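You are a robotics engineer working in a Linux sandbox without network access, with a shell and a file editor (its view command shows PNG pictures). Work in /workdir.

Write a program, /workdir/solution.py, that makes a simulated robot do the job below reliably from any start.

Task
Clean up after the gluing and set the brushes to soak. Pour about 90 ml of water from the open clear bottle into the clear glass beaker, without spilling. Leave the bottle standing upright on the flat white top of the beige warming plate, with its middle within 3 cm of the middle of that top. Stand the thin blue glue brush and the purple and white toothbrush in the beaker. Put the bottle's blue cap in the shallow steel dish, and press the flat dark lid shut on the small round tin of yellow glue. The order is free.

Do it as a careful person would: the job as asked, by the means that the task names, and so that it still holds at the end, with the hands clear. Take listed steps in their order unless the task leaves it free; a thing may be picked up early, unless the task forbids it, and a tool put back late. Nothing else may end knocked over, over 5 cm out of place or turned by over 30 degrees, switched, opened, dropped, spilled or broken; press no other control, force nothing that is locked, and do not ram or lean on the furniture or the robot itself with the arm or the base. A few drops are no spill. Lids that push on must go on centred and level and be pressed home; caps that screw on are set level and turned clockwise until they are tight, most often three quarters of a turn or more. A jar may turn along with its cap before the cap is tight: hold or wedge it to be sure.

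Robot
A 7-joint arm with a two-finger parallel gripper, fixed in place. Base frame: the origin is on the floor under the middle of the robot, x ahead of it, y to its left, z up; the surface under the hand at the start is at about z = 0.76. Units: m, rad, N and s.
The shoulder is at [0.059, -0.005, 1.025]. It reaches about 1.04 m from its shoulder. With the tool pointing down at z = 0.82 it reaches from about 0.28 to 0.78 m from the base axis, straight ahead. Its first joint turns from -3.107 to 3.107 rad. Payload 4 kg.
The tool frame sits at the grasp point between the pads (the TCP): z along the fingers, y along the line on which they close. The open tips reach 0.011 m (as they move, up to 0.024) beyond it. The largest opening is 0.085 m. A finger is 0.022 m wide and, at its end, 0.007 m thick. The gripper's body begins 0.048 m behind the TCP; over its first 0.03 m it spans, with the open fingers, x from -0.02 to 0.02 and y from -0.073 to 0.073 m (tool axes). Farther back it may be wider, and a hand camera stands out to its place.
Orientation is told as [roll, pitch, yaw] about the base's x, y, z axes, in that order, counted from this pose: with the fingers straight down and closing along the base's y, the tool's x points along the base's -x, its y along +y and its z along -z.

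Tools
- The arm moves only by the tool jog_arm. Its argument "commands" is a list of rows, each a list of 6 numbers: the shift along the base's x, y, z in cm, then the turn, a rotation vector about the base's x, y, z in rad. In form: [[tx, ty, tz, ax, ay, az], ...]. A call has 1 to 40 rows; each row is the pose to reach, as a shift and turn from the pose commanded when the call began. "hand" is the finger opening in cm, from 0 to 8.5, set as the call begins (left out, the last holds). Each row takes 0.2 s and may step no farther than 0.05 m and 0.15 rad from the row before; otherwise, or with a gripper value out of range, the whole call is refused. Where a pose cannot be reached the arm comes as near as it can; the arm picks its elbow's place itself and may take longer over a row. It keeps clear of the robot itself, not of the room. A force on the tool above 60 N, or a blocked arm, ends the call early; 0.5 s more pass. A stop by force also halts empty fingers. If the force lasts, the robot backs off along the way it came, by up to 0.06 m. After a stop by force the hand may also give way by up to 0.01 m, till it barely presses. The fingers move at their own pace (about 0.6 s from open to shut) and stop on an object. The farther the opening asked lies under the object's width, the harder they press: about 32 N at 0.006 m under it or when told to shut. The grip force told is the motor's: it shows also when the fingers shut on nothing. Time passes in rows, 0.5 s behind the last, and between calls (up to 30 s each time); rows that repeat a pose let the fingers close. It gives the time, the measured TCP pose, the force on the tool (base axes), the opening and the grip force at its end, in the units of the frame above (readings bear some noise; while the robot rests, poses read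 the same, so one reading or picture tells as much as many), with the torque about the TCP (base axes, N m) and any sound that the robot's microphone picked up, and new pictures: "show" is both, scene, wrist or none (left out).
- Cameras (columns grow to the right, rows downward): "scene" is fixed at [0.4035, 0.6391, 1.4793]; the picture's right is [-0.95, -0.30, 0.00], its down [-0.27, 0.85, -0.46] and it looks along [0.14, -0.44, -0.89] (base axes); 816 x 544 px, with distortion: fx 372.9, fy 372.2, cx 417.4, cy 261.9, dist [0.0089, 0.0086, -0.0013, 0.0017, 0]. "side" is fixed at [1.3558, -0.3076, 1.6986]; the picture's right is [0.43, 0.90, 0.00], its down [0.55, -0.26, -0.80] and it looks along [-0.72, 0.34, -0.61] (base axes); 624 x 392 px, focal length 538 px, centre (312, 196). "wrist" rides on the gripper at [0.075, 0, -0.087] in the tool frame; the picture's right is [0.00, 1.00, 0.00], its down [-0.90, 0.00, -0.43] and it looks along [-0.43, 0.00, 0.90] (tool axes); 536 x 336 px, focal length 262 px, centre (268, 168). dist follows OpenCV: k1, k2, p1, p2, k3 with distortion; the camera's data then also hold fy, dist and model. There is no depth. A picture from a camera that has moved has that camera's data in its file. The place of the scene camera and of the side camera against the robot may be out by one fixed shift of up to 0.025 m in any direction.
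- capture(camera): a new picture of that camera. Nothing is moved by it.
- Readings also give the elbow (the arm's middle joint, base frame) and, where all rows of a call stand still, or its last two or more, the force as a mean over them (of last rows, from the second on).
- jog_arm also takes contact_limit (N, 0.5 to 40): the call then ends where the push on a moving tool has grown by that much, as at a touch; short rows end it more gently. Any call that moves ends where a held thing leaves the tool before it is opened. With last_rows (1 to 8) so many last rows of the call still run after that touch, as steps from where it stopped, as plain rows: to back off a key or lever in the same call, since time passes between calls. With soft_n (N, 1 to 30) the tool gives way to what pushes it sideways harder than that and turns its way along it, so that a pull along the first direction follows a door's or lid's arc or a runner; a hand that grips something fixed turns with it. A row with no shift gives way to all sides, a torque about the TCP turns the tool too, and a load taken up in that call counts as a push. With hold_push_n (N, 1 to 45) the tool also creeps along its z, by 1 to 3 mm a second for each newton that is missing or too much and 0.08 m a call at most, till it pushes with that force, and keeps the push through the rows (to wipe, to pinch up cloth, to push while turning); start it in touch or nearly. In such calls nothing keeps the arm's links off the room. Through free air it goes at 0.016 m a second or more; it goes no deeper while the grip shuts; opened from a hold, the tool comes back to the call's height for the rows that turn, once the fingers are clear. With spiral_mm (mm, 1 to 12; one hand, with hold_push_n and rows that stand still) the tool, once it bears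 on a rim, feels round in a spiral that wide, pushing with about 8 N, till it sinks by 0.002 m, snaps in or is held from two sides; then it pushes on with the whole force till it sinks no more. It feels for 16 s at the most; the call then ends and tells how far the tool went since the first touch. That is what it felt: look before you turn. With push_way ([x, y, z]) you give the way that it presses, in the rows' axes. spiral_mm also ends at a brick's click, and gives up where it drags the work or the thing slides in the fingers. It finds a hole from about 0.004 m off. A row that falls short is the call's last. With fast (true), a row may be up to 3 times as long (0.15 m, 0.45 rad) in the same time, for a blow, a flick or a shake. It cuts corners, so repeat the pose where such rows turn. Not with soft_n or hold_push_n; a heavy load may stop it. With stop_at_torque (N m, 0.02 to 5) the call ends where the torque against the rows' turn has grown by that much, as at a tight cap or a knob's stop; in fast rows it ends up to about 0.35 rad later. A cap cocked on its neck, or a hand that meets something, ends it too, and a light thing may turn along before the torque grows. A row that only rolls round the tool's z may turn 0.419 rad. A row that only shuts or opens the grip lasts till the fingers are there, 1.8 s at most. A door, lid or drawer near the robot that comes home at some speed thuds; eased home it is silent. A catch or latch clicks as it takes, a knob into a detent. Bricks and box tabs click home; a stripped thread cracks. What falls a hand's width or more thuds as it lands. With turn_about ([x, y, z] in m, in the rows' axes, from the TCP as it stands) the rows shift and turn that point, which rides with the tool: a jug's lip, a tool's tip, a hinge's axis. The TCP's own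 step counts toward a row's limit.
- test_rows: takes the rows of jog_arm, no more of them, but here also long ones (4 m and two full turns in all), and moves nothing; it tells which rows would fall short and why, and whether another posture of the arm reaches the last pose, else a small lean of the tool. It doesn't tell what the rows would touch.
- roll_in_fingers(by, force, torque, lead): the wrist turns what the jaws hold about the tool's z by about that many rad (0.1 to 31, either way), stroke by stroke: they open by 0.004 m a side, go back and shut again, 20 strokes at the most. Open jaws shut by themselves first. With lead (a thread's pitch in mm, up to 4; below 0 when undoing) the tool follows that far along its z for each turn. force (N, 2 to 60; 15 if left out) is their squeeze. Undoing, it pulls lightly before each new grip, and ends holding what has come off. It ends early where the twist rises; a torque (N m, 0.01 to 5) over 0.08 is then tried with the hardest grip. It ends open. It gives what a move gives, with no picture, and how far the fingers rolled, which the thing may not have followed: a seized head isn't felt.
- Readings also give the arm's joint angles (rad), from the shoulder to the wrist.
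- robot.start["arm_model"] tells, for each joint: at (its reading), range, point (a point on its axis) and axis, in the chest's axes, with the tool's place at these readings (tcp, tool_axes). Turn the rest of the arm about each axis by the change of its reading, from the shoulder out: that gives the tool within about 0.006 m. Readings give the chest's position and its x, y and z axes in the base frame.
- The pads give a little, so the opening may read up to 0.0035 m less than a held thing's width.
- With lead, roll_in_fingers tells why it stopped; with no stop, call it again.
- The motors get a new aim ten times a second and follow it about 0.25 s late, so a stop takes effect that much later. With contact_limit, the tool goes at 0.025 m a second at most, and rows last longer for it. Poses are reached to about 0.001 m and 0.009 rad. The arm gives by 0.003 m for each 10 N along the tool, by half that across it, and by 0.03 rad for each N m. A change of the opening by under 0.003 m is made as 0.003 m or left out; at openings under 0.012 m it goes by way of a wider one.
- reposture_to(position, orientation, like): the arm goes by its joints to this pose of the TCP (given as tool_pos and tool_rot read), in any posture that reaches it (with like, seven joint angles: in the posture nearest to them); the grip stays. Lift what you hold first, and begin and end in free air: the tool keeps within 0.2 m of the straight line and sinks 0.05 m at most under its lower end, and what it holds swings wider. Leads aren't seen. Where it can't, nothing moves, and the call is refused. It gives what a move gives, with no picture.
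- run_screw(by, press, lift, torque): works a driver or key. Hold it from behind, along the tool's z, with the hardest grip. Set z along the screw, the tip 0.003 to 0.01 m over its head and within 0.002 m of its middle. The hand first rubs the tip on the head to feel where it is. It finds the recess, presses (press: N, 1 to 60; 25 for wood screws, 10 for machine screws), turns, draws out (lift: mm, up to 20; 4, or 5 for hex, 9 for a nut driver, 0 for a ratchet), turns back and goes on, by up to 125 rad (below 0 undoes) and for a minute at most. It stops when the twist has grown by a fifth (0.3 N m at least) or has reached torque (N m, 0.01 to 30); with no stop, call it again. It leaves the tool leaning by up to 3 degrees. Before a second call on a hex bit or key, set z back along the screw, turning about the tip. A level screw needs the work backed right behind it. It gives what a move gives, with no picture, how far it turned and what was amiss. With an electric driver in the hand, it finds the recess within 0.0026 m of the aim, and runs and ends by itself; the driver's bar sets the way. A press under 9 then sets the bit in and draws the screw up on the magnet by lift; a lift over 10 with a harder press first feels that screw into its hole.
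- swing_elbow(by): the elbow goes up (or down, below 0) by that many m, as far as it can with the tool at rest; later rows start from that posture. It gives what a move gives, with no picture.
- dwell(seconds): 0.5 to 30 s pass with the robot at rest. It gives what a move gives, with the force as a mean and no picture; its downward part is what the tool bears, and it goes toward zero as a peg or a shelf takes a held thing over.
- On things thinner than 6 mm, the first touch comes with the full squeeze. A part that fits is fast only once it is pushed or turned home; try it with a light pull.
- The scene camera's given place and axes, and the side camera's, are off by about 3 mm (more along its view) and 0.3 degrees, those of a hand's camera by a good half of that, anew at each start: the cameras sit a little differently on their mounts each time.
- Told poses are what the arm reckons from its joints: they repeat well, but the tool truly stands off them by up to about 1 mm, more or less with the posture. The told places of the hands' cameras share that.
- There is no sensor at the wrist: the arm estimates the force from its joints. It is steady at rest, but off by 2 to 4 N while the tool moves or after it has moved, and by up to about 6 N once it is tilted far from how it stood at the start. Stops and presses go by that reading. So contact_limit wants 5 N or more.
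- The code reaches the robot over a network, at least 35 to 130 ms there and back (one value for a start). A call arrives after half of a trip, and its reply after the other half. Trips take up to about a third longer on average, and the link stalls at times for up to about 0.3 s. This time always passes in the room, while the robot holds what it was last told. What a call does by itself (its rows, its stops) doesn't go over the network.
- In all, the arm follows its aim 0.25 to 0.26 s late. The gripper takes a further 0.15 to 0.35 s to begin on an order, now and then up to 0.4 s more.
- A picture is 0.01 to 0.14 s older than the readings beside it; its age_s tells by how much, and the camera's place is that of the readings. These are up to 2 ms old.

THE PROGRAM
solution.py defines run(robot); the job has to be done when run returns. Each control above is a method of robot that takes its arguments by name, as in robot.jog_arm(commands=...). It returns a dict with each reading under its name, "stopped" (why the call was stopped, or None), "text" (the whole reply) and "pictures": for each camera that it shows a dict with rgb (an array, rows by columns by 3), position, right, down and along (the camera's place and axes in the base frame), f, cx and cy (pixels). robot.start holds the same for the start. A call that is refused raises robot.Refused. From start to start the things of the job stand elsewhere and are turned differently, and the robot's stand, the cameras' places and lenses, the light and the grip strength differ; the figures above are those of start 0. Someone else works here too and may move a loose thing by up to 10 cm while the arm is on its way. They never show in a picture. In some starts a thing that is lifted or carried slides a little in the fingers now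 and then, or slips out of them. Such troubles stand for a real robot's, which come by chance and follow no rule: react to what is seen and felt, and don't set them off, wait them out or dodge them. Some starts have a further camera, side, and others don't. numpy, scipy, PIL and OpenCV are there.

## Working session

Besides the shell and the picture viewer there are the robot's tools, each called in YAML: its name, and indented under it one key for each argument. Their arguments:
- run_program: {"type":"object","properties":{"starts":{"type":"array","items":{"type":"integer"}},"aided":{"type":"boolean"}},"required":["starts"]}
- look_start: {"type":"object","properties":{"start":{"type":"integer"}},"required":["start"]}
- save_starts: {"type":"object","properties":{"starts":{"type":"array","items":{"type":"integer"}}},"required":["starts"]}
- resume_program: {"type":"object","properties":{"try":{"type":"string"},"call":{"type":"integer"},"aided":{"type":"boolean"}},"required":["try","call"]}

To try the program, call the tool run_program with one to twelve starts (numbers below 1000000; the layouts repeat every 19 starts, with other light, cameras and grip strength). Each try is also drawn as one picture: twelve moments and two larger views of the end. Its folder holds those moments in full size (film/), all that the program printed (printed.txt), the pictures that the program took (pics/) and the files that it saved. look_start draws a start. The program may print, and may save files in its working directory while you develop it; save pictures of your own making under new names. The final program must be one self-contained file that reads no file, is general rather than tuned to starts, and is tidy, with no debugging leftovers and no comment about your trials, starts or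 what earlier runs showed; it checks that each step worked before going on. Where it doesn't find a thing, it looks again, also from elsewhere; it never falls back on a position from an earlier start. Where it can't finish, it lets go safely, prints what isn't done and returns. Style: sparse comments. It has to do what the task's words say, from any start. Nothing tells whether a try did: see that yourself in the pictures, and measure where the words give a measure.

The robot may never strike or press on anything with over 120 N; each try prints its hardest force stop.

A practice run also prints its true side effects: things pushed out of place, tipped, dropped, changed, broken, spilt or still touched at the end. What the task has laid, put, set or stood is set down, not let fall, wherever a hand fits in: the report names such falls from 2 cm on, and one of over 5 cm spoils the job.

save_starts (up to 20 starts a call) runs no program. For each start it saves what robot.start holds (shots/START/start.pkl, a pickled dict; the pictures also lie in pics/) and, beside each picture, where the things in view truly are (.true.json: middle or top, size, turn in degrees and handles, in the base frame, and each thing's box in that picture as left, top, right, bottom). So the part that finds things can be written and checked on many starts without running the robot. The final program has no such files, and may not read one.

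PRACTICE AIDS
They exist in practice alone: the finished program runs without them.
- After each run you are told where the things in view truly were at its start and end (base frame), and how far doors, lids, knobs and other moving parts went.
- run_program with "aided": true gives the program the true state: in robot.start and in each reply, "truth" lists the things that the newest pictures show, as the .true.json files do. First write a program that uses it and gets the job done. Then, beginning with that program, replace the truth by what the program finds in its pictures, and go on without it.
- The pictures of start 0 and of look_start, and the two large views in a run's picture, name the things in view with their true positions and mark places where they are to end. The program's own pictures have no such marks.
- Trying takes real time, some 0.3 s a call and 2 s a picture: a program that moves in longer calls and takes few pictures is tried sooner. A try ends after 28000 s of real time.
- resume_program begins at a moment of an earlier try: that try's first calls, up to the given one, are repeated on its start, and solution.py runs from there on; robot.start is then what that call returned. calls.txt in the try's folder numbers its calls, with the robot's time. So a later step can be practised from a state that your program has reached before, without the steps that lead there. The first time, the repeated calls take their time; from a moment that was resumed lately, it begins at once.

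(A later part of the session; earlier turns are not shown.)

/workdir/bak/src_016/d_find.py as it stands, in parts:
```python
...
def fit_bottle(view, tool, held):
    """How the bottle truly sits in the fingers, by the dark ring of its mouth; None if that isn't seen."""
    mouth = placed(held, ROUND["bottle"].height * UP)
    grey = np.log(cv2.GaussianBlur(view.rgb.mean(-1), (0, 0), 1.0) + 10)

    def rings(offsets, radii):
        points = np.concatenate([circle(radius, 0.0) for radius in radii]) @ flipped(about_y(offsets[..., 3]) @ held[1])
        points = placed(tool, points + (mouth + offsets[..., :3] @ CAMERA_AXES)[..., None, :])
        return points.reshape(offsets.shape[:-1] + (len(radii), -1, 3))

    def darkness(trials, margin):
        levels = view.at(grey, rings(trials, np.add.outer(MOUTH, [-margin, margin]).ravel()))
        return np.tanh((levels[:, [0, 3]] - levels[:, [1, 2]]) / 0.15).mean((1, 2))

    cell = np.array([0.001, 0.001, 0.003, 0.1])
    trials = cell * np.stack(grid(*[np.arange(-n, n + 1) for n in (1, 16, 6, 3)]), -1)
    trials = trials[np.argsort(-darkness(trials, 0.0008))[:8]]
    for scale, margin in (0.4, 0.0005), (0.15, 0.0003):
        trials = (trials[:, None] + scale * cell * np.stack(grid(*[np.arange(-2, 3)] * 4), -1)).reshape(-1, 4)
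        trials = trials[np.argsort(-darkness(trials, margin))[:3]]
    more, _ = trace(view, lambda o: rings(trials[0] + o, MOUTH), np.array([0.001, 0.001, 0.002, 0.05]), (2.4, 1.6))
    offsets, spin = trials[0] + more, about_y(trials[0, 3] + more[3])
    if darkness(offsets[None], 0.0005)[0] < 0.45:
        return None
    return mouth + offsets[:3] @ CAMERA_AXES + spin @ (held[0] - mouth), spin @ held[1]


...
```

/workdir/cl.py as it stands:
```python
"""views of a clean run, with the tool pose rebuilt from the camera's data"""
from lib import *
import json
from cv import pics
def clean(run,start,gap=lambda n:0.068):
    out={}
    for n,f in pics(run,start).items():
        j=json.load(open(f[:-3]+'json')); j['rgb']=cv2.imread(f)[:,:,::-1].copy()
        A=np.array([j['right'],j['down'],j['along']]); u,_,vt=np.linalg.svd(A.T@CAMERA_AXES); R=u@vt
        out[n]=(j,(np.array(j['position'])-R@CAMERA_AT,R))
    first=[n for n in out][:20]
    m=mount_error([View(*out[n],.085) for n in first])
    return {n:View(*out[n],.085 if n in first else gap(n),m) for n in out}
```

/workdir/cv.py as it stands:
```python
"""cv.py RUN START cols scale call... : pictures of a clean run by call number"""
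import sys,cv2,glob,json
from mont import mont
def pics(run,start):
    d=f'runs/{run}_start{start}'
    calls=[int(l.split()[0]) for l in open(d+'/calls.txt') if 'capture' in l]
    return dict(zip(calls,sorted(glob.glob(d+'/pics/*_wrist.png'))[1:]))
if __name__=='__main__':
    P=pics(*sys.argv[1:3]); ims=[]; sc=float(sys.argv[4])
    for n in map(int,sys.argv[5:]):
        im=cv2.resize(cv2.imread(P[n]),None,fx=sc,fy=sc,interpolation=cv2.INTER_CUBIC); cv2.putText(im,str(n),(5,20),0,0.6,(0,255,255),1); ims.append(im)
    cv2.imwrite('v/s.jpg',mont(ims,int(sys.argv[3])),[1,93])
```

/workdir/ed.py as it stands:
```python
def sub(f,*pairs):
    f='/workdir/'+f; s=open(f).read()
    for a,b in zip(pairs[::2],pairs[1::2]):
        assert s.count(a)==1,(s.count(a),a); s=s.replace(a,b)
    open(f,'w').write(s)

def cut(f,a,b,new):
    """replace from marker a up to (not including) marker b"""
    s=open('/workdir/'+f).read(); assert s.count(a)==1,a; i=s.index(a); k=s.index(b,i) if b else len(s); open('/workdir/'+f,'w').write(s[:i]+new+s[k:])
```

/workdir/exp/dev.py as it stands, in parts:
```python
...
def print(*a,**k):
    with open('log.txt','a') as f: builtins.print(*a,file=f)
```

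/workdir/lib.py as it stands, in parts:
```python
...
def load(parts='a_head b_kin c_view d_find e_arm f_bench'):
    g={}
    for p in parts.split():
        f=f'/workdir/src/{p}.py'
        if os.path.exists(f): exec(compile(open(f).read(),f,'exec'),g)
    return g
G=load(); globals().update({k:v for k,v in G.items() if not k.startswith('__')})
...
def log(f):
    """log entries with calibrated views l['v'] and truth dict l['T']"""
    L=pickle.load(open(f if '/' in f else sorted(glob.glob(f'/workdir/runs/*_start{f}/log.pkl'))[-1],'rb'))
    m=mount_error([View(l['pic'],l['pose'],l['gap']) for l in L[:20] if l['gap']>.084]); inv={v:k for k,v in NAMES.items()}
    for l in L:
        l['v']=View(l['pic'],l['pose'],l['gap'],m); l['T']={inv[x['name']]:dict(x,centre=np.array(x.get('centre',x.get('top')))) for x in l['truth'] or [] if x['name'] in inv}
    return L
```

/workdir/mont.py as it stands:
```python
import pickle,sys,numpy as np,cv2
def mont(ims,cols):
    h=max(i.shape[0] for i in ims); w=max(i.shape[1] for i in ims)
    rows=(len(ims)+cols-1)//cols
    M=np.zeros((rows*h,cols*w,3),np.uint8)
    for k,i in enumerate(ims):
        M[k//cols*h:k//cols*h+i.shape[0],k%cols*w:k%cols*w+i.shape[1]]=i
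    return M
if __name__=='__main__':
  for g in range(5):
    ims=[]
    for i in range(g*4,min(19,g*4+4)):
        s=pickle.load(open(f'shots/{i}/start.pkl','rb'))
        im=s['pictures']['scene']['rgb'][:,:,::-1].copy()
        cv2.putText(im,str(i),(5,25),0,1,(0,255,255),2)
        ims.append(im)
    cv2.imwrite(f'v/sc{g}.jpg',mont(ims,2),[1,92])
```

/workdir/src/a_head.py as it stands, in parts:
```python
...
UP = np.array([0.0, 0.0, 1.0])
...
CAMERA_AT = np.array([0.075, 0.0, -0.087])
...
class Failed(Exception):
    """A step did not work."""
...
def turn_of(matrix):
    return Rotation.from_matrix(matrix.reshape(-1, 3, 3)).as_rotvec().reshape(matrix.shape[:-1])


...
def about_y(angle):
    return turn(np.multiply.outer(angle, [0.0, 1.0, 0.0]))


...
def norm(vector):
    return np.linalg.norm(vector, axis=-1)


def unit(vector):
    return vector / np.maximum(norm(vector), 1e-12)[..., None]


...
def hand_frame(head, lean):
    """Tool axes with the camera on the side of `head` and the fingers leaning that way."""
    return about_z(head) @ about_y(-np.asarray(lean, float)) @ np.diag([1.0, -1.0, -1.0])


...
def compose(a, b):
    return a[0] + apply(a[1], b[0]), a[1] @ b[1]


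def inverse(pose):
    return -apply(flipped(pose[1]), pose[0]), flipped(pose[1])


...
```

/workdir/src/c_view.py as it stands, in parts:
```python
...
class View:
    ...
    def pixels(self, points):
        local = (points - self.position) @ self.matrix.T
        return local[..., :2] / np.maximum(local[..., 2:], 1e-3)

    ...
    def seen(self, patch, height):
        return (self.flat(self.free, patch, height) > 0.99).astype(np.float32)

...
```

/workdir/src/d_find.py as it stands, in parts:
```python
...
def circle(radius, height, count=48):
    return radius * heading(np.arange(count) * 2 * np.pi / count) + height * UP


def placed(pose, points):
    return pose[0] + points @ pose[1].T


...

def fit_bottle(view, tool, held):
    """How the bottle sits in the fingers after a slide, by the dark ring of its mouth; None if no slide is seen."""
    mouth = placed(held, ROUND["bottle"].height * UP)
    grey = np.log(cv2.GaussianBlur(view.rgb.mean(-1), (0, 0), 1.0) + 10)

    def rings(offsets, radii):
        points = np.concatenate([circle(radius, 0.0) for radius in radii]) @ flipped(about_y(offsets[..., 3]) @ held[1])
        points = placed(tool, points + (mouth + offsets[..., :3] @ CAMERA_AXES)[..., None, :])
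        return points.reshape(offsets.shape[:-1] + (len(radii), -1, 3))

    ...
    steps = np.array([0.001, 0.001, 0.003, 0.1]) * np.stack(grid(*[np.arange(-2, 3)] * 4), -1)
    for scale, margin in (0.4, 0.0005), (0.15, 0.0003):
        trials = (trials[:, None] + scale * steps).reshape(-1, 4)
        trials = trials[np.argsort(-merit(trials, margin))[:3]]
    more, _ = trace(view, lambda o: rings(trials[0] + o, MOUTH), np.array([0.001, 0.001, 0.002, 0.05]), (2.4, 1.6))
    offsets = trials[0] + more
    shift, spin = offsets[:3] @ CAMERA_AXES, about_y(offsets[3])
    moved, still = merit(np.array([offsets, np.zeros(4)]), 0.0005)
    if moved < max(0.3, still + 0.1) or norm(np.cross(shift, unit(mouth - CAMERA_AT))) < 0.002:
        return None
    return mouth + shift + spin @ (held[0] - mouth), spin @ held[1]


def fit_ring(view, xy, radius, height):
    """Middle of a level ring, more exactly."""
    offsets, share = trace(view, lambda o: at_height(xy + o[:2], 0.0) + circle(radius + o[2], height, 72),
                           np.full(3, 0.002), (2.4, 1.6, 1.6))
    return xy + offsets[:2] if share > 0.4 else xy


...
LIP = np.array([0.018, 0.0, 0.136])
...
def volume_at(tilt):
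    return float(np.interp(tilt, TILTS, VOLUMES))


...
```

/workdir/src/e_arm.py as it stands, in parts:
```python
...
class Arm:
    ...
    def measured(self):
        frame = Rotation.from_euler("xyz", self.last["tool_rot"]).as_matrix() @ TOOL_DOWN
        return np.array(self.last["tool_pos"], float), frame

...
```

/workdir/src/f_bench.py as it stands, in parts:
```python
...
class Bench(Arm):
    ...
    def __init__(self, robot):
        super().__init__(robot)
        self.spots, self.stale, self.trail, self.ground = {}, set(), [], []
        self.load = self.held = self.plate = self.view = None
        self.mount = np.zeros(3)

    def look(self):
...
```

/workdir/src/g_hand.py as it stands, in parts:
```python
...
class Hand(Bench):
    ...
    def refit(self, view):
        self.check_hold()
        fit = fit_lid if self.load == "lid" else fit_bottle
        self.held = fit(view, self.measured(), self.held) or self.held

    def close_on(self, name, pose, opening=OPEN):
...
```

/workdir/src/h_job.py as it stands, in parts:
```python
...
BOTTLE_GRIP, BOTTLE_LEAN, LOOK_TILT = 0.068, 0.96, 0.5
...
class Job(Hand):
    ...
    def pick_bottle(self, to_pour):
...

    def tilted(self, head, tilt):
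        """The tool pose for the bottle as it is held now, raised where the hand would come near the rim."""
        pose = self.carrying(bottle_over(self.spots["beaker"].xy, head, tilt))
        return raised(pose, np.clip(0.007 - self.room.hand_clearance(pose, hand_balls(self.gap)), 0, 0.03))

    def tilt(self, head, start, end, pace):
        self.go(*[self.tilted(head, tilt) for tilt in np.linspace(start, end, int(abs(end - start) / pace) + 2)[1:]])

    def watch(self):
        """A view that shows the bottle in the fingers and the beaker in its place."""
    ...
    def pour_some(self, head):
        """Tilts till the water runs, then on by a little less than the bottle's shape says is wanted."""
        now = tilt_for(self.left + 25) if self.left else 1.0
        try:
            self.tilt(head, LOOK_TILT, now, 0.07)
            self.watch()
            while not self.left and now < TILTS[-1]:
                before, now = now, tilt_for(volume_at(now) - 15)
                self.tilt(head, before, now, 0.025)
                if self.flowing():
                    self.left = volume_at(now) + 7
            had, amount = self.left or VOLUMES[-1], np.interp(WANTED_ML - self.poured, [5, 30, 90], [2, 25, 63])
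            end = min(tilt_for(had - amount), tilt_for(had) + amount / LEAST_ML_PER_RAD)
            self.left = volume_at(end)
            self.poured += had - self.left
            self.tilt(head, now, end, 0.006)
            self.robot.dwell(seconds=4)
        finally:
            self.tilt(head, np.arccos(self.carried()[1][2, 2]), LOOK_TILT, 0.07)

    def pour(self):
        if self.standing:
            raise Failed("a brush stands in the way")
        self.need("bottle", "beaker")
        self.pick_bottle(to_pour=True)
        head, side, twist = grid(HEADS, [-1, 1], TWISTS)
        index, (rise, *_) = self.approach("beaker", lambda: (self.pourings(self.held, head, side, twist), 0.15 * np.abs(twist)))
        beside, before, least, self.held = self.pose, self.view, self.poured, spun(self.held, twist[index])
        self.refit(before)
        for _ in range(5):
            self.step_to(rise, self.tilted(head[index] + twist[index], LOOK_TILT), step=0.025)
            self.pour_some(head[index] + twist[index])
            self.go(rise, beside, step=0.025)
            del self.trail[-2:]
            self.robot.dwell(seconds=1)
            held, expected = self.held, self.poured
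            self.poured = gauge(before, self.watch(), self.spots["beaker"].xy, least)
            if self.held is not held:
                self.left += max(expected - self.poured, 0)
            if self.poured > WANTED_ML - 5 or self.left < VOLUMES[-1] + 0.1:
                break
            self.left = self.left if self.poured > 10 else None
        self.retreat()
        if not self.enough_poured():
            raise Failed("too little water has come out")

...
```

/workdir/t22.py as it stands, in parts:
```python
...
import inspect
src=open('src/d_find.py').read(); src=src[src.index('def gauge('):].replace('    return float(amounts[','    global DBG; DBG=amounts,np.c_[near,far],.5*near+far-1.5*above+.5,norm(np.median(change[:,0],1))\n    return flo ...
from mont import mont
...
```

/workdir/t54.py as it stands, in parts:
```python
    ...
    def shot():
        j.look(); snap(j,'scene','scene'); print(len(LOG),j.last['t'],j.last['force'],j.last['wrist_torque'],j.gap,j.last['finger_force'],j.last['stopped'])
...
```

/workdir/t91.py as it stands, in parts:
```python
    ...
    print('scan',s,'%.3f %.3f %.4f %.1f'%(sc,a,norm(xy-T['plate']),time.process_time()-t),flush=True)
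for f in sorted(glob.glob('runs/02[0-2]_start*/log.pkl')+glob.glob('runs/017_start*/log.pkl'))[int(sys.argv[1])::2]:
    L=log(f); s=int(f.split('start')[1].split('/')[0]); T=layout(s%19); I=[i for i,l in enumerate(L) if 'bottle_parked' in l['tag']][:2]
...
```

View /workdir/v/s.jpg

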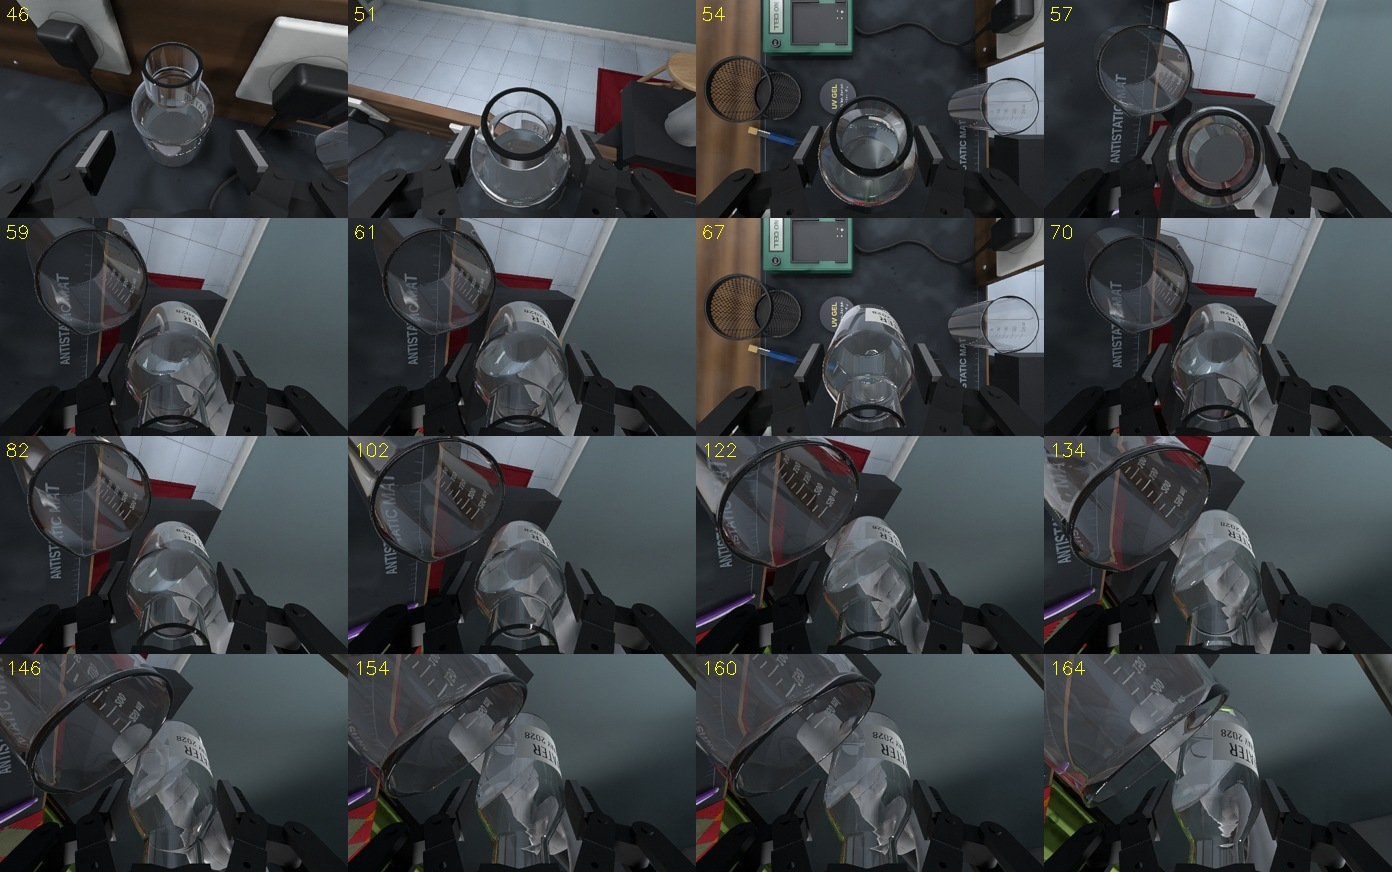

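```bash
cd /workdir && ls runs/026_start71010/pics | wc -l; ls runs/026_start71010/pics | sed -n '1,12p;$p' | tr '\n' ' '; grep -c capture runs/026_start71010/calls.txt; cat runs/026_start71010/pics/030_wrist.json; echo; cat t57.py; grep -h -B1 -A1 "refit [0-9]* True" runs/02[0-2]*/log.txt runs/017*/log.txt | grep -v "^--" | grep -A1 "held.*bottle" | grep -v "^--" | cut -c1-130 | head -70
```

```text
832
000_scene.json 000_scene.png 000_side.json 000_side.png 000_wrist.json 000_wrist.png 003_wrist.json 003_wrist.png 005_wrist.json 005_wrist.png 007_wrist.json 007_wrist.png 998_wrist.png 413

"""replay the in-hand bottle fit over logged runs; compare with the truth"""
from lib import *
cv2.setNumThreads(1); DBG=G['DBG']=[]
for f in sorted(glob.glob('runs/01[4679]_start*/log.pkl')+glob.glob('runs/0[2-9]?_start*/log.pkl'))[int(sys.argv[1])::2]:
    L=pickle.load(open(f,'rb')); s=f.split('start')[1].split('/')[0]
    if not os.path.exists(f'scans/{s}.pkl'): continue
    m=pickle.load(open(f'scans/{s}.pkl','rb'))[1]; held=None; out=[]; worst=0; n=0; t0=time.time()
    for i,l in enumerate(L):
        if l.get('load')!='bottle' or abs(l['gap']-.068)>.005:
            if l['cam']=='wrist': held=None
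            continue
        held=held or l['held']; v=View(l['pic'],l['pose'],l['gap'],m); new=fit_bottle(v,l['pose'],held); n+=1
        t=[x for x in l['truth'] if x['name']=='rinse bottle']; old=held; held=new or held; c=compose(l['pose'],held)
        e=t and (1000*norm(placed(c,.068*UP)-t[0]['centre']), np.degrees(np.arccos(min(c[1][2,2],1)))-t[0].get('tilt',0))
        if new or DBG[-1][2]>1.2 or DBG[-1][0]<.45: out.append(f"{i}{'+' if new else '-'}{[float(x) for x in DBG[-1]]}"+(f"(e{e[0]:.0f},{e[1]:.0f}d)" if t else ''))
        if t: worst=max(worst,e[0])
    print(f[5:-8],n,f'{(time.time()-t0)/max(n,1):.2f}s worst {worst:.0f}mm',*out,flush=True)
  held 55 bottle true-exp (tool mm) [-1.9  0.   6.8] 0.0672 25.2
  refit 55 True [-4.4  0.2  0.5] [-0.     0.091  0.   ]
  held 56 bottle true-exp (tool mm) [-5.1 -0.6  4.1] 0.0672 24.8
  refit 56 True [-5.7 -0.   1.5] [0.    0.016 0.   ]
  held 56 bottle true-exp (tool mm) [-7.8 -1.4  2.9] 0.0673 28.7
  refit 56 True [-12.8  -1.3  -4.4] [-0.     0.123 -0.   ]
  held 22 bottle true-exp (tool mm) [-16.5   0.5  16.3] 0.0688 29.3
  refit 22 True [-18.2   1.   12.1] [ 0.     0.047 -0.   ]
  held 26 bottle true-exp (tool mm) [ 1.4 -1.8  5.1] 0.0677 26.3
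  refit 26 True [-14.6   0.1 -10.1] [0.    0.317 0.   ]
  held 56 bottle true-exp (tool mm) [-7.2  0.8  0.4] 0.0673 20.2
  refit 56 True [-10.8  -0.1  -3.9] [0.   0.07 0.  ]
  held 50 bottle true-exp (tool mm) [0.3 0.1 5.1] 0.0673 29.9
  refit 50 True [-2.4 -0.   0.4] [-0.     0.078  0.   ]
  held 54 bottle true-exp (tool mm) [-2.8 -0.7  3.3] 0.0672 36.2
  refit 54 True [-5.3 -0.5 -1.6] [ 0.     0.068 -0.   ]
  held 56 bottle true-exp (tool mm) [-0.3  0.1  3.9] 0.0672 35.8
  refit 56 True [-2.5  0.7 -0.2] [ 0.     0.037 -0.   ]
  held 57 bottle true-exp (tool mm) [-7.  -0.9  5.8] 0.0672 36.6
  refit 57 True [-10.4  -0.1   0.4] [ 0.     0.074 -0.   ]
  held 57 bottle true-exp (tool mm) [-3.6  1.6  1. ] 0.0672 26.8
  refit 57 True [-5.6 -0.3 -2.8] [ 0.     0.057 -0.   ]
  held 52 bottle true-exp (tool mm) [-3.4  0.3 -0.9] 0.0681 27.7
  refit 52 True [-3.9 -0.3 -0.9] [-0.     0.007  0.   ]
  held 56 bottle true-exp (tool mm) [-3.1 -0.2  0. ] 0.0672 32.8
  refit 56 True [-5.5  0.1 -2.9] [ 0.     0.053 -0.   ]
  held 25 bottle true-exp (tool mm) [-0.9 -0.7  3.1] 0.0677 42.0
  refit 25 True [-6.  -0.3 -3. ] [-0.     0.111  0.   ]
  held 55 bottle true-exp (tool mm) [-4.6 -0.7  3.7] 0.0672 41.3
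  refit 55 True [-7.4 -0.2  1. ] [-0.     0.025  0.   ]
  held 54 bottle true-exp (tool mm) [-3.1  1.1  4.6] 0.0672 33.6
  refit 54 True [-7.3 -0.1  0.3] [-0.     0.061 -0.   ]
  held 54 bottle true-exp (tool mm) [-4.1  0.   1.2] 0.0675 23.3
  refit 54 True [-5.6  0.4 -2.5] [-0.     0.058 -0.   ]
  held 22 bottle true-exp (tool mm) [-19.   -0.3  13.1] 0.0693 35.7
  refit 22 True [-19.2  -0.5  13.2] [ 0.    -0.003  0.   ]
  held 53 bottle true-exp (tool mm) [-3.6 -0.1  3.4] 0.0675 38.2
  refit 53 True [-5.6  0.3 -0.7] [0.    0.058 0.   ]
  held 54 bottle true-exp (tool mm) [-5.7  0.3  5.3] 0.0672 38.3
  refit 54 True [-9.1 -0.3  0.4] [0.    0.051 0.   ]cat: runs/026_start71010/pics/030_wrist.json: No such file or directory
```

```bash
cd /workdir && sed -i "s|sorted(glob.glob(d+'/pics/\*_wrist.png'))\[1:\]|sorted(glob.glob(d+'/pics/*_wrist.png'),key=lambda f:int(f.split('/')[-1].split('_')[0]))[1:]|" cv.py && cat > t93.py <<'E'
from cl import *
from mont import mont
run,s=sys.argv[1],int(sys.argv[2]); V=clean(run,s); calls=list(map(int,sys.argv[3:]))
held=compose(inverse((.068*UP,hand_frame(0.,.96))),(np.zeros(3),np.eye(3))); ims=[]; h0=held
for n in V:
    if n<calls[0] or n>calls[-1]: continue
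    v=V[n]; pose=v.shot[1]; new=fit_bottle(v,pose,held); held=new or held; c=compose(pose,held)
    if new or n in calls: print(n,new is not None,'tcp in bottle',(1000*inverse(held)[0]).round(1),'pivot %.2f'%turn_of(held[1]@h0[1].T)[1],'tilt %.2f'%np.arccos(min(1,c[1][2,2])),'up in tool',(UP@pose[1]).round(2))
    if n in calls:
        im=np.ascontiguousarray(np.uint8(v.rgb[...,::-1]))
        for r,h in (.0184,.136),(.035,.088),(.035,0):
            for q in v.pixels(placed(c,circle(r,h,40))): cv2.circle(im,tuple(np.int32(np.clip(q,-999,999))),1,(0,255,255))
        cv2.putText(im,str(n),(5,20),0,0.6,(0,255,255),1); ims.append(im[:,68:-68])
cv2.imwrite('v/s.jpg',mont(ims,3),[1,93])
E
python3 t93.py 026 71010 51 54 57 59 67 122 154 160 164
```

```text
51 True tcp in bottle [-1.1  0.9 91.8] pivot -0.00 tilt 0.00 up in tool [ 0.82  0.   -0.57]
54 True tcp in bottle [-0.7  1.7 92.2] pivot 0.12 tilt 0.38 up in tool [ 0.44  0.   -0.9 ]
57 True tcp in bottle [ 1.3  1.2 93.4] pivot 0.25 tilt 0.90 up in tool [-0.    0.57 -0.82]
59 False tcp in bottle [ 1.3  1.2 93.4] pivot 0.25 tilt 1.09 up in tool [-0.2   0.6  -0.78]
67 False tcp in bottle [ 1.3  1.2 93.4] pivot 0.25 tilt 0.25 up in tool [ 0.44 -0.   -0.9 ]
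122 False tcp in bottle [ 1.3  1.2 93.4] pivot 0.25 tilt 1.47 up in tool [-0.49  0.67 -0.55]
154 False tcp in bottle [ 1.3  1.2 93.4] pivot 0.25 tilt 1.91 up in tool [-0.74  0.64 -0.2 ]
160 False tcp in bottle [ 1.3  1.2 93.4] pivot 0.25 tilt 0.25 up in tool [ 0.44  0.   -0.9 ]
164 False tcp in bottle [ 1.3  1.2 93.4] pivot 0.25 tilt 0.03 up in tool [ 0.63 -0.   -0.78]
```

View /workdir/v/s.jpg

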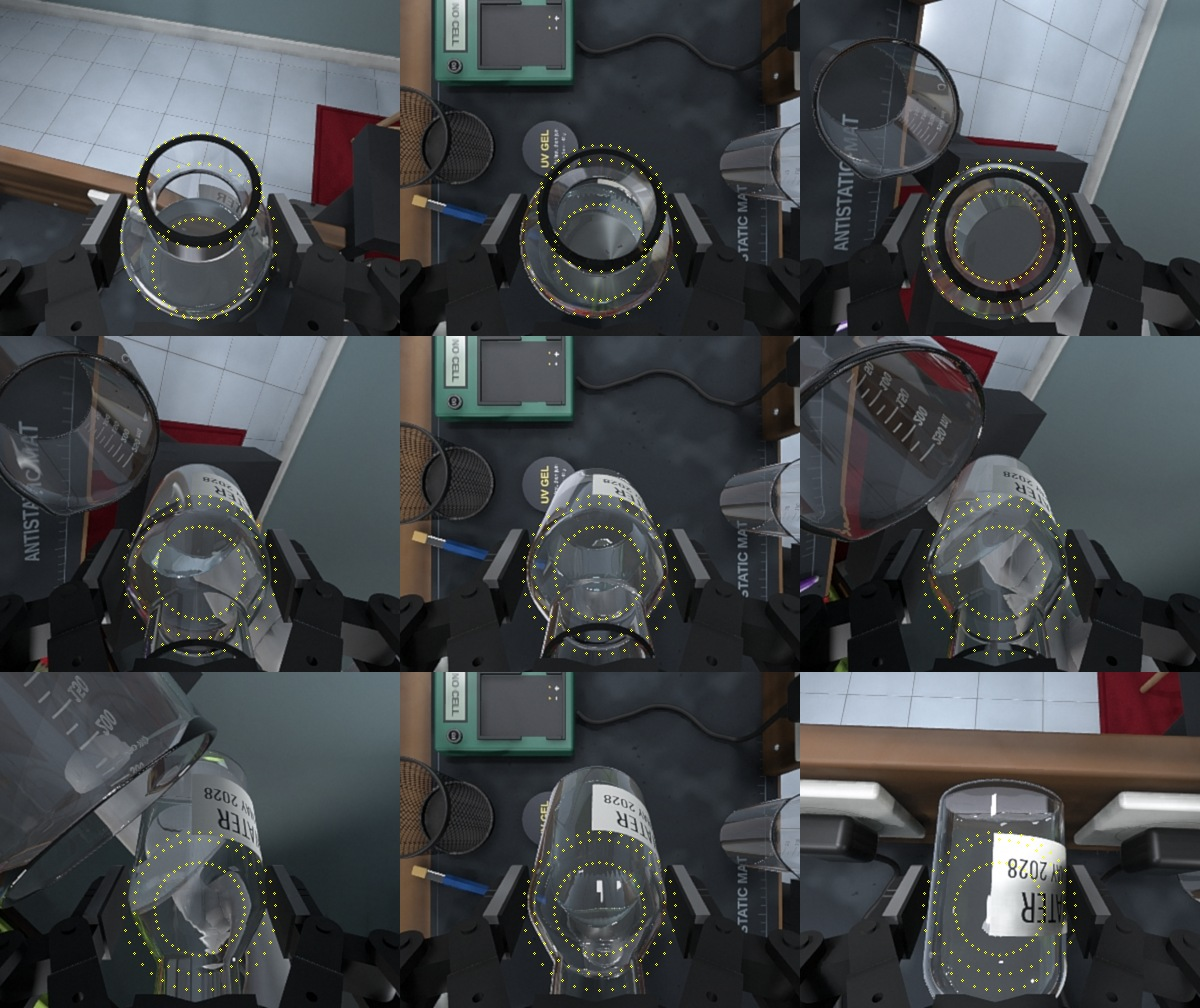

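```bash
cd /workdir && cat > t94.py <<'E'
"""replay in-hand bottle fits in all runs: where the TCP sits on the bottle, merits"""
from cl import *
import inspect
cv2.setNumThreads(1); DBG=G['DBG']=[]
src=open('src/d_find.py').read(); a=src.index('def fit_bottle'); b=src.index('def fit_ring')
exec(src[a:b].replace("    if moved < max","    DBG.append((moved,still))\n    if moved < max"),G); fit_bottle=G['fit_bottle']
h0=compose(inverse((.068*UP,hand_frame(0.,.96))),(np.zeros(3),np.eye(3))); R=[]
for d in sorted(glob.glob('runs/02[0-2]_start*')+glob.glob('runs/017_start*')+glob.glob('runs/016_start*'))[int(sys.argv[1])::2]:
    if not os.path.exists(d+'/log.pkl'): continue
    try: L=log(d+'/log.pkl')
    except Exception: continue
    held=None
    for i,l in enumerate(L):
        if l.get('load')!='bottle' or abs(l['gap']-.068)>.005: held=None; continue
        if l['tag'].startswith('flowing'): continue
        held=held or h0; new=fit_bottle(l['v'],l['pose'],held); held=new or held
        R.append((d[5:],i,l['tag'],new is not None,*DBG[-1],inverse(held)[0],turn_of(held[1]@h0[1].T)[1],np.arccos(min(1,compose(l['pose'],held)[1][2,2]))))
pickle.dump(R,open(f'/tmp/b{sys.argv[1]}.pkl','wb'))
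E
time (python3 t94.py 0 & python3 t94.py 1; wait); cat > t95.py <<'E'
from lib import *
R=pickle.load(open('/tmp/b0.pkl','rb'))+pickle.load(open('/tmp/b1.pkl','rb'))
print(len(R),len({r[0] for r in R}))
N=sorted([r for r in R if not r[3]],key=lambda r:r[5]); print('still',np.percentile([r[5] for r in N],[0,1,5,50]).round(2))
for r in N[:8]: print(r[0],r[1],r[2][:30],'%.2f %.2f'%r[4:6],'tilt %.2f'%r[8])
print('slides')
for s in sorted({r[0] for r in R if r[3]}):
    print(s,*['%d%s(%.0f,%.0f,p%.2f,t%.1f,m%.2f/%.2f)'%(r[1],r[2][0],1000*r[6][0],1000*r[6][2],r[7],r[8],r[4],r[5]) for r in R if r[0]==s and r[3]])
E
python3 t95.py
```

```text
1050 57
still [-0.05  0.04  0.18  0.73]
020_start61003 24 watch/pour_some/pour 0.67 -0.05 tilt 1.00
016_start123 24 pour_some/pour 0.67 -0.04 tilt 1.00
020_start61007 34 watch/flowing/pour_some/pour 0.86 -0.03 tilt 1.08
020_start61007 40 watch/flowing/pour_some/pour 0.84 -0.03 tilt 1.22
020_start61003 32 watch/flowing/pour_some/pour 0.88 0.01 tilt 1.22
020_start61003 26 watch/flowing/pour_some/pour 0.74 0.02 tilt 1.09
016_start123 54 pour_some/pour 0.87 0.02 tilt 1.60
017_start50005 55 watch/pour 0.68 0.03 tilt 0.50
slides
016_start129 51p(0,69,p0.02,t0.5,m0.83/0.08)
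016_start130 22p(1,70,p0.00,t0.5,m0.95/0.03)
017_start50000 54s(0,74,p0.06,t0.1,m0.84/-0.10)
017_start50003 56s(2,69,p0.01,t0.0,m0.93/-0.10)
017_start50004 53w(2,68,p0.01,t0.5,m0.85/0.07) 54s(2,71,p0.06,t0.1,m0.88/-0.06)
017_start50005 22p(0,91,p-0.00,t0.5,m0.68/-0.04)
017_start50006 53w(-1,73,p0.09,t0.4,m0.70/-0.02) 54s(2,80,p0.14,t0.0,m0.91/0.00)
020_start60009 50w(2,69,p0.02,t1.5,m0.75/-0.11) 54s(4,70,p0.02,t0.0,m0.92/-0.20)
020_start61002 24w(2,69,p0.01,t1.0,m0.80/-0.10) 55w(-1,72,p0.10,t0.4,m0.80/-0.08) 56s(0,78,p0.12,t0.0,m0.70/-0.06)
020_start61003 34w(-2,67,p-0.00,t1.3,m0.87/-0.06)
020_start61004 53w(2,68,p0.00,t0.5,m0.91/-0.05) 56s(5,75,p0.14,t0.1,m0.68/0.02)
021_start61002 22p(-1,90,p0.05,t0.5,m0.71/0.02) 23c(-1,92,p0.12,t0.4,m0.94/-0.02) 26w(3,93,p0.44,t0.8,m0.83/-0.07)
021_start62003 23c(2,70,p0.01,t0.5,m0.77/0.01) 56s(2,71,p0.06,t0.0,m0.89/-0.09)
021_start62004 56s(5,74,p0.07,t0.1,m0.84/-0.02)
021_start62008 51w(-0,70,p0.07,t0.4,m0.71/0.10)
021_start62009 50w(-4,71,p0.08,t1.4,m0.62/0.02)
022_start62001 54w(0,72,p0.07,t0.4,m0.79/-0.02) 56w(-1,73,p0.11,t0.4,m0.78/0.21) 57s(2,81,p0.18,t0.1,m0.81/0.02)
022_start62009 66w(-0,71,p0.05,t0.5,m0.80/-0.11)
022_start63003 22p(2,69,p0.02,t0.5,m0.92/-0.10) 57s(4,72,p0.08,t0.1,m0.90/-0.08)
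022_start63005 52w(3,71,p0.01,t0.5,m0.85/-0.08) 56w(5,74,p0.06,t0.4,m0.76/0.06) 57s(8,76,p0.09,t0.0,m0.75/0.00)
022_start63007 22p(1,69,p0.01,t0.5,m0.80/-0.23) 24c(3,70,p0.02,t0.5,m0.88/0.05) 52w(4,71,p0.05,t0.5,m0.77/-0.15) 55s(6,74,p0.09,t0.0,m0.89/0.00)
022_start63009 25w(-1,71,p0.11,t0.9,m0.80/-0.01) 53w(-1,73,p0.16,t1.5,m0.97/-0.12) 55s(2,79,p0.18,t0.0,m0.94/0.02)
real	2m24.558s
user	4m19.099s
sys	0m23.829s
```

```bash
cd /workdir && cat > t96.py <<'E'
from cl import *
R=pickle.load(open('/tmp/b0.pkl','rb'))+pickle.load(open('/tmp/b1.pkl','rb'))
N=sorted(R,key=lambda r:max(r[4:6])); print(np.percentile([max(r[4:6]) for r in N],[0,1,5,50]).round(2))
for r in N[:8]: print(r[0],r[1],r[2][:30],'%.2f %.2f'%r[4:6],'tilt %.2f'%r[8])
DBG=G['DBG']=[]
src=open('src/d_find.py').read(); a=src.index('def fit_bottle'); b=src.index('def fit_ring')
exec(src[a:b].replace("    if moved < max","    DBG.append((moved,still))\n    if moved < max"),G); fit_bottle=G['fit_bottle']
V=clean('026',71010); held=compose(inverse((.068*UP,hand_frame(0.,.96))),(np.zeros(3),np.eye(3)))
for n in V:
    if 51<=n<=164: held=fit_bottle(V[n],V[n].shot[1],held) or held; print(n,'%.2f/%.2f'%DBG[-1],end='; ')
E
python3 t96.py; sed -n 41,75p runs/026_start71006/calls.txt | awk '{printf "%s:%s:%s ",$1,int($2),substr($4,1,3)}'
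```

```text
[0.37 0.54 0.64 0.85]
021_start62000 48 watch/flowing/pour_some/pour 0.37 0.24 tilt 1.44
022_start63000 51 watch/flowing/pour_some/pour 0.45 0.34 tilt 1.47
022_start63000 49 watch/flowing/pour_some/pour 0.43 0.47 tilt 1.44
022_start63003 49 watch/flowing/pour_some/pour 0.48 0.22 tilt 1.45
022_start63000 45 watch/flowing/pour_some/pour 0.49 0.31 tilt 1.39
022_start63000 47 watch/flowing/pour_some/pour 0.44 0.50 tilt 1.41
022_start63008 49 watch/flowing/pour_some/pour 0.51 0.48 tilt 1.44
022_start63007 51 watch/flowing/pour_some/pour 0.45 0.52 tilt 1.47
51 0.81/0.00; 54 0.82/-0.02; 57 0.95/-0.10; 59 0.08/-0.03; 61 0.23/-0.05; 67 -0.06/-0.02; 70 0.23/0.14; 72 0.12/0.10; 74 0.16/0.10; 76 0.17/0.05; 78 0.17/0.06; 80 0.19/0.05; 82 0.15/0.06; 84 0.21/0.06; 86 0.21/0.07; 88 0.12/0.10; 90 0.08/0.10; 92 0.05/0.09; 94 0.10/0.10; 96 0.07/0.11; 98 0.06/0.10; 100 -0.07/0.10; 102 0.02/0.10; 104 0.10/0.10; 106 0.05/0.10; 108 0.05/0.10; 110 0.15/0.07; 112 0.20/0.06; 114 0.20/0.06; 116 0.08/-0.01; 118 -0.07/-0.02; 120 0.01/-0.00; 122 0.13/-0.02; 124 0.13/-0.01; 126 0.12/-0.02; 128 0.10/0.00; 130 0.10/-0.01; 132 0.04/0.03; 134 -0.13/0.03; 136 0.05/0.06; 138 -0.10/0.05; 140 0.02/0.05; 142 0.16/0.00; 144 0.11/0.03; 146 0.19/0.04; 148 0.13/-0.01; 150 0.04/-0.01; 152 0.14/-0.06; 154 0.17/-0.07; 160 0.09/-0.13; 164 0.17/-0.00; 41:75:jog 42:96:rep 43:98:jog 44:98:cap 45:99:jog 46:99:cap 47:102:jog 48:105:jog 49:107:jog 50:108:jog 51:110:jog 52:112:jog 53:119:rep 54:119:cap 55:120:rep 56:120:cap 57:122:rep 58:122:cap 59:124:rep 60:124:cap 61:126:rep 62:126:cap 63:127:rep 64:127:cap 65:131:jog 66:152:rep 67:154:jog 68:154:cap 69:155:jog 70:155:cap 71:158:jog 72:161:jog 73:163:jog 74:165:jog 75:165:cap 
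```

```bash
cd /workdir && PYTHONPATH=. python3 - <<'E'
from ed import *
sub('src/d_find.py','"""How the bottle sits in the fingers after a slide, by the dark ring of its mouth; None if no slide is seen."""',
'"""How the bottle truly sits in the fingers, by the dark ring of its mouth; None if that isn\'t seen."""',
'''    if moved < max(0.3, still + 0.1) or norm(np.cross(shift, unit(mouth - CAMERA_AT))) < 0.002:
        return None
''','''    if max(moved, still) < 0.3:
        return None
    if moved < still + 0.1 or norm(np.cross(shift, unit(mouth - CAMERA_AT))) < 0.002:
        return held
''')
sub('src/g_hand.py','''        fit = fit_lid if self.load == "lid" else fit_bottle
        self.held = fit(view, self.measured(), self.held) or self.held
''','''        fit = (fit_lid if self.load == "lid" else fit_bottle)(view, self.measured(), self.held)
        self.held, self.sighted = fit or self.held, bool(fit)
''')
sub('src/f_bench.py','''        self.mount = np.zeros(3)
''','''        self.mount, self.sighted = np.zeros(3), False
''')
sub('src/h_job.py','''    def tilted(self, head, tilt):
''','''    def check_seat(self):
        """A bottle that has slid far in the fingers would swing round when tilted: it has to be taken anew."""
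        mouth = placed(self.held, LIP[2] * UP)
        if not self.sighted or norm(mouth - (LIP[2] - BOTTLE_GRIP) * UP @ hand_frame(0.0, BOTTLE_LEAN)) > 0.014:
            raise Failed("the bottle has slid in the fingers")

    def tilted(self, head, tilt):
''','''    def tilt(self, head, start, end, pace):
''','''    def tilt(self, head, start, end, pace):
        if end > start:
            self.check_seat()
''','''            self.left = volume_at(end)
            self.poured += had - self.left
            self.tilt(head, now, end, 0.006)
''','''            self.tilt(head, now, end, 0.006)
            self.left = volume_at(end)
            self.poured += had - self.left
''','''        self.pick_bottle(to_pour=True)
''','''        self.pick_bottle(to_pour=True)
        self.check_seat()
''')
E
python3 - <<'E'
import sys; sys.path.insert(0,'/workdir')
from lib import *
R=pickle.load(open('/tmp/b0.pkl','rb'))+pickle.load(open('/tmp/b1.pkl','rb'))
for s in sorted({r[0] for r in R if r[3]}):
    o=[]
    for r in R:
        if r[0]==s and r[3]:
            x,_,z=r[6]; v=np.array([-x,0,.136-z]); m=about_y(r[7]*-1)@v; m2=about_y(r[7])@v
            o.append('%s%.0f/%.0f'%(r[2][0],1000*norm(m-[0,0,.068]),1000*norm(m2-[0,0,.068])))
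    print(s,*o,end=' | ')
E
echo; grep -n "" runs/026_start71004/calls.txt | sed -n '215,289p' | awk -F: '{print $2}' | awk '{printf "%s:%s:%s ",$1,int($2),substr($4,1,3)}'
```

```text
016_start129 p2/1 | 016_start130 p3/2 | 017_start50000 s8/7 | 017_start50003 s3/2 | 017_start50004 w2/1 s6/4 | 017_start50005 p23/23 | 017_start50006 w7/8 s16/13 | 020_start60009 w3/1 s5/3 | 020_start61002 w3/2 w7/9 s12/12 | 020_start61003 w2/2 | 020_start61004 w2/2 s16/8 | 021_start61002 p22/22 c24/25 w37/32 | 021_start62003 c3/2 s7/4 | 021_start62004 s11/6 | 021_start62008 w5/6 | 021_start62009 w3/10 | 022_start62001 w6/6 w8/9 s19/16 | 022_start62009 w4/4 | 022_start63003 p3/1 s10/4 | 022_start63005 w4/4 w10/5 s16/8 | 022_start63007 p3/2 c5/3 w8/3 s13/5 | 022_start63009 w7/9 w10/12 s17/14 | 
215:415:jog 216:415:cap 217:418:jog 218:422:rep 219:424:jog 220:424:cap 221:427:jog 222:428:jog 223:431:jog 224:433:jog 225:435:jog 226:436:jog 227:438:jog 228:440:rep 229:442:jog 230:442:cap 231:445:jog 232:447:jog 233:451:jog 234:452:jog 235:456:jog 236:457:jog 237:459:rep 238:462:jog 239:463:jog 240:466:jog 241:468:jog 242:470:jog 243:472:jog 244:475:jog 245:476:rep 246:478:jog 247:479:cap 248:482:jog 249:483:jog 250:486:jog 251:488:jog 252:489:jog 253:491:jog 254:493:jog 255:495:rep 256:496:jog 257:496:cap 258:500:jog 259:501:jog 260:507:jog 261:510:jog 262:511:jog 263:513:jog 264:516:jog 265:518:jog 266:524:rep 267:524:cap 268:526:jog 269:526:cap 270:529:rep 271:529:cap 272:531:jog 273:531:cap 274:535:rep 275:535:cap 276:536:jog 277:536:cap 278:540:rep 279:540:cap 280:542:jog 281:542:cap 282:546:rep 283:546:cap 284:547:jog 285:547:cap 286:550:rep 287:550:cap 288:552:jog 289:552:cap 
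```

```bash
cd /workdir && python3 cv.py 026 71004 3 0.85 214 216 220 230 247 257
```

```text
(no output)
```

View /workdir/v/s.jpg

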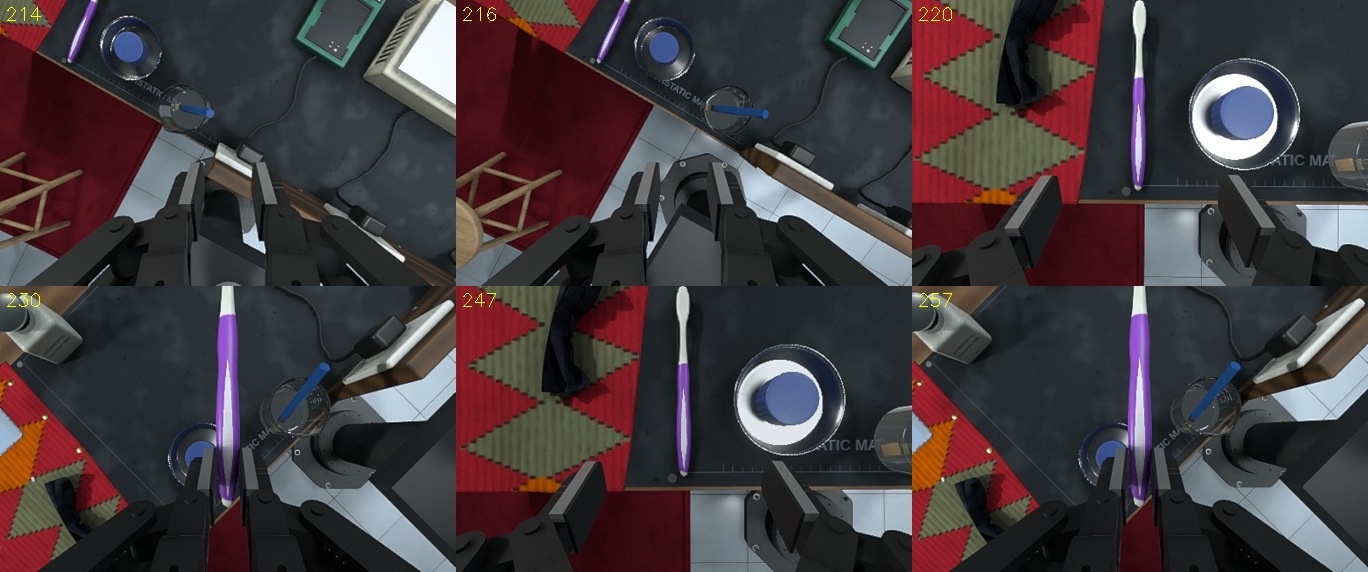

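```bash
cd /workdir && python3 - <<'E'
import glob,re,numpy as np
R={}
for f in sorted(glob.glob('runs/0[12]*_start*/log.txt')):
    if f<'runs/014': continue
    for m in re.finditer(r'held (\d+) (.*?) true-exp \(tool mm\) \[(.*?)\] (\S+) (\S+)',open(f).read()):
        R.setdefault(m[2],[]).append((np.linalg.norm(np.array(m[3].split(),float)).round(1),m[3],f[5:-8],m[1],m[4],m[5]))
for k,v in R.items():
    if k=='bottle': continue
    v.sort(); print(k,len(v),'median',v[len(v)//2][0]); [print('   ',*x) for x in v[-7:]]
E
grep -h "held thing\|: the " runs/02[0-2]*/log.txt runs/01[4-7]*/log.txt | grep -v "row [0-9]*: the fo" | cut -c1-200 | sed 's/to \[.*\] at//' | head -40
```

```text
cap 81 median 0.9
    2.0 -1.1 -1.4  0.8 014_start116 56 0.0459 24.0
    3.1 -0.8 -0.4  3.  014_start114 58 0.0459 23.9
    4.1 -0.6 -0.2 -4.1 022_start63000 64 0.0464 21.3
    4.2 -1.1 -0.5 -4.  022_start63000 63 0.0464 21.7
    5.9 -0.3  0.  -5.9 022_start63006 68 0.046 24.3
    11.3   5.2   0.  -10.  023_start63011 29 0.053 26.5
    12.1   5.2  -0.5 -10.9 023_start63013 49 0.0528 21.3
lid 100 median 1.3
    3.1 0.5 0.2 3.1 021_start61002 69 0.062 27.8
    3.4 -2.1  1.3  2.4 014_start119 68 0.0625 40.0
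    3.5 -0.5  1.5  3.1 017_start50004 64 0.062 25.5
    3.6  1.5 -2.3  2.4 017_start50011 60 0.0626 38.1
    3.7 -0.   0.1  3.7 017_start50009 64 0.0621 25.9
    3.9 -0.1  0.2  3.9 021_start62008 63 0.062 20.2
    4.0 1.8 0.1 3.6 021_start61002 68 0.062 27.8
glue brush 96 median 1.2
    2.9 -1.3  0.3  2.6 017_start50006 69 0.0119 39.0
    3.0 -0.2 -0.1  3.  017_start50009 69 0.0119 28.8
    3.2 -2.  -0.   2.5 017_start50006 70 0.0119 38.9
    3.3 0.6 0.9 3.1 016_start130 67 0.012 41.2
    3.5 -0.2  0.2  3.5 016_start130 68 0.012 40.5
    3.6 -1.1 -0.5  3.4 021_start61002 73 0.012 31.2
    4.6 -1.3 -0.3  4.4 017_start50000 70 0.012 37.7
toothbrush 96 median 4.6
    6.4 -5.1 -0.2  3.9 017_start50003 77 0.0136 32.0
    6.6 -6.5 -0.4  0.9 021_start62009 74 0.0137 33.7
    7.1 -6.7 -0.4  2.4 022_start63003 102 0.0137 32.1
    7.2 -7.2 -0.  -0.3 022_start63000 110 0.0134 21.8
    7.6 -7.   0.5  3.  020_start60001 92 0.0135 41.5
    8.2 -7.8 -0.1  2.4 021_start61002 77 0.0136 31.1
    9.8 -8.2 -0.2  5.3 022_start63005 78 0.0136 33.8
  jog 95.3  [0.3103, -0.0062, 0.8784] load z 0.8099 F [-0.3, -0.3, -1.3] 0.0588 0.1 stopped in row 7: the held thing left the tool; the commande 
pour the water: the arm was stopped on its way
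  jog 328.7  [0.48, 0.4194, 1.0251] load z 0.9932 F [-0.2, -0.2, 2.1] 0.0279 2.5 stopped in row 6: the held thing left the tool; the commande : thud
put the cap in the dish: the arm was stopped on its way
  reposture stopped 332.0 [0.5411, 0.1736, 1.0696] 0.0348 the held thing left the tool; the commanded pose is now the  : thud
shut the tin: the arm was stopped on its way
shut the tin: the arm finds no free way
shut the tin: the arm finds no free way
shut the tin: the arm finds no free way
shut the tin: the arm finds no free way
shut the tin: the arm finds no free way
  jog 103.7  [0.442, 0.1687, 0.9811] load z 0.9125 F [0.8, 2.0, -2.6] 0.0 22.0 stopped in row 5: the held thing left the tool; the commande 
pour the water: the arm was stopped on its way
  jog 268.2  [0.4794, 0.021, 0.8511] load z 0.8208 F [-0.9, 0.1, -0.9] 0.0348 0.0 stopped in row 6: the held thing left the tool; the commande 
put the cap in the dish: the arm was stopped on its way
stand the toothbrush in the beaker: the toothbrush is nowhere to be seen
stand the toothbrush in the beaker: the toothbrush is nowhere to be seen
stand the glue brush in the beaker: the glue brush doesn't stay where it was seen
stand the glue brush in the beaker: the glue brush is nowhere to be seen
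stand the toothbrush in the beaker: the toothbrush is nowhere to be seen
stand the toothbrush in the beaker: the toothbrush is nowhere to be seen
stand the glue brush in the beaker: the glue brush is nowhere to be seen
stand the toothbrush in the beaker: the toothbrush is nowhere to be seen
stand the glue brush in the beaker: the arm finds no free way
pour the water: the bottle has to be set down for a look round
  jog 367.5  [0.6717, 0.4437, 0.893] load z 0.8705 F [0.0, -0.4, -0.5] 0.0 2.9 stopped in row 17: the held thing left the tool; the command : thud
shut the tin: the arm was stopped on its way
stand the glue brush in the beaker: the hand met something on its way to the glue brush
stand the glue brush in the beaker: the hand met something on its way to the glue brush
stand the glue brush in the beaker: the hand met something on its way to the glue brush
stand the glue brush in the beaker: the hand met something on its way to the glue brush
stand the glue brush in the beaker: the hand met something on its way to the glue brush
stand the glue brush in the beaker: the hand met something on its way to the glue brush
  jog 357.8  [0.4494, 0.1905, 0.8427] load z 0.82 F [2.6, 0.6, 0.8] 0.05 2.1 stopped in row 6: the held thing left the tool; the commande 
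shut the tin: the arm was stopped on its way
stand the glue brush in the beaker: the arm finds no free way
  jog 297.2  [0.4286, 0.518, 0.8517] load z 0.8199 F [-2.3, 1.0, -2.0] 0.0348 0.0 stopped in row 6: the held thing left the tool; the commande 
put the cap in the dish: the arm was stopped on its way
  jog 343.1  [0.4301, 0.5117, 0.8516] load z 0.8202 F [-1.1, 1.4, -0.1] 0.036 0.0 stopped in row 4: the held thing left the tool; the commande 
put the cap in the dish: the arm was stopped on its way
```

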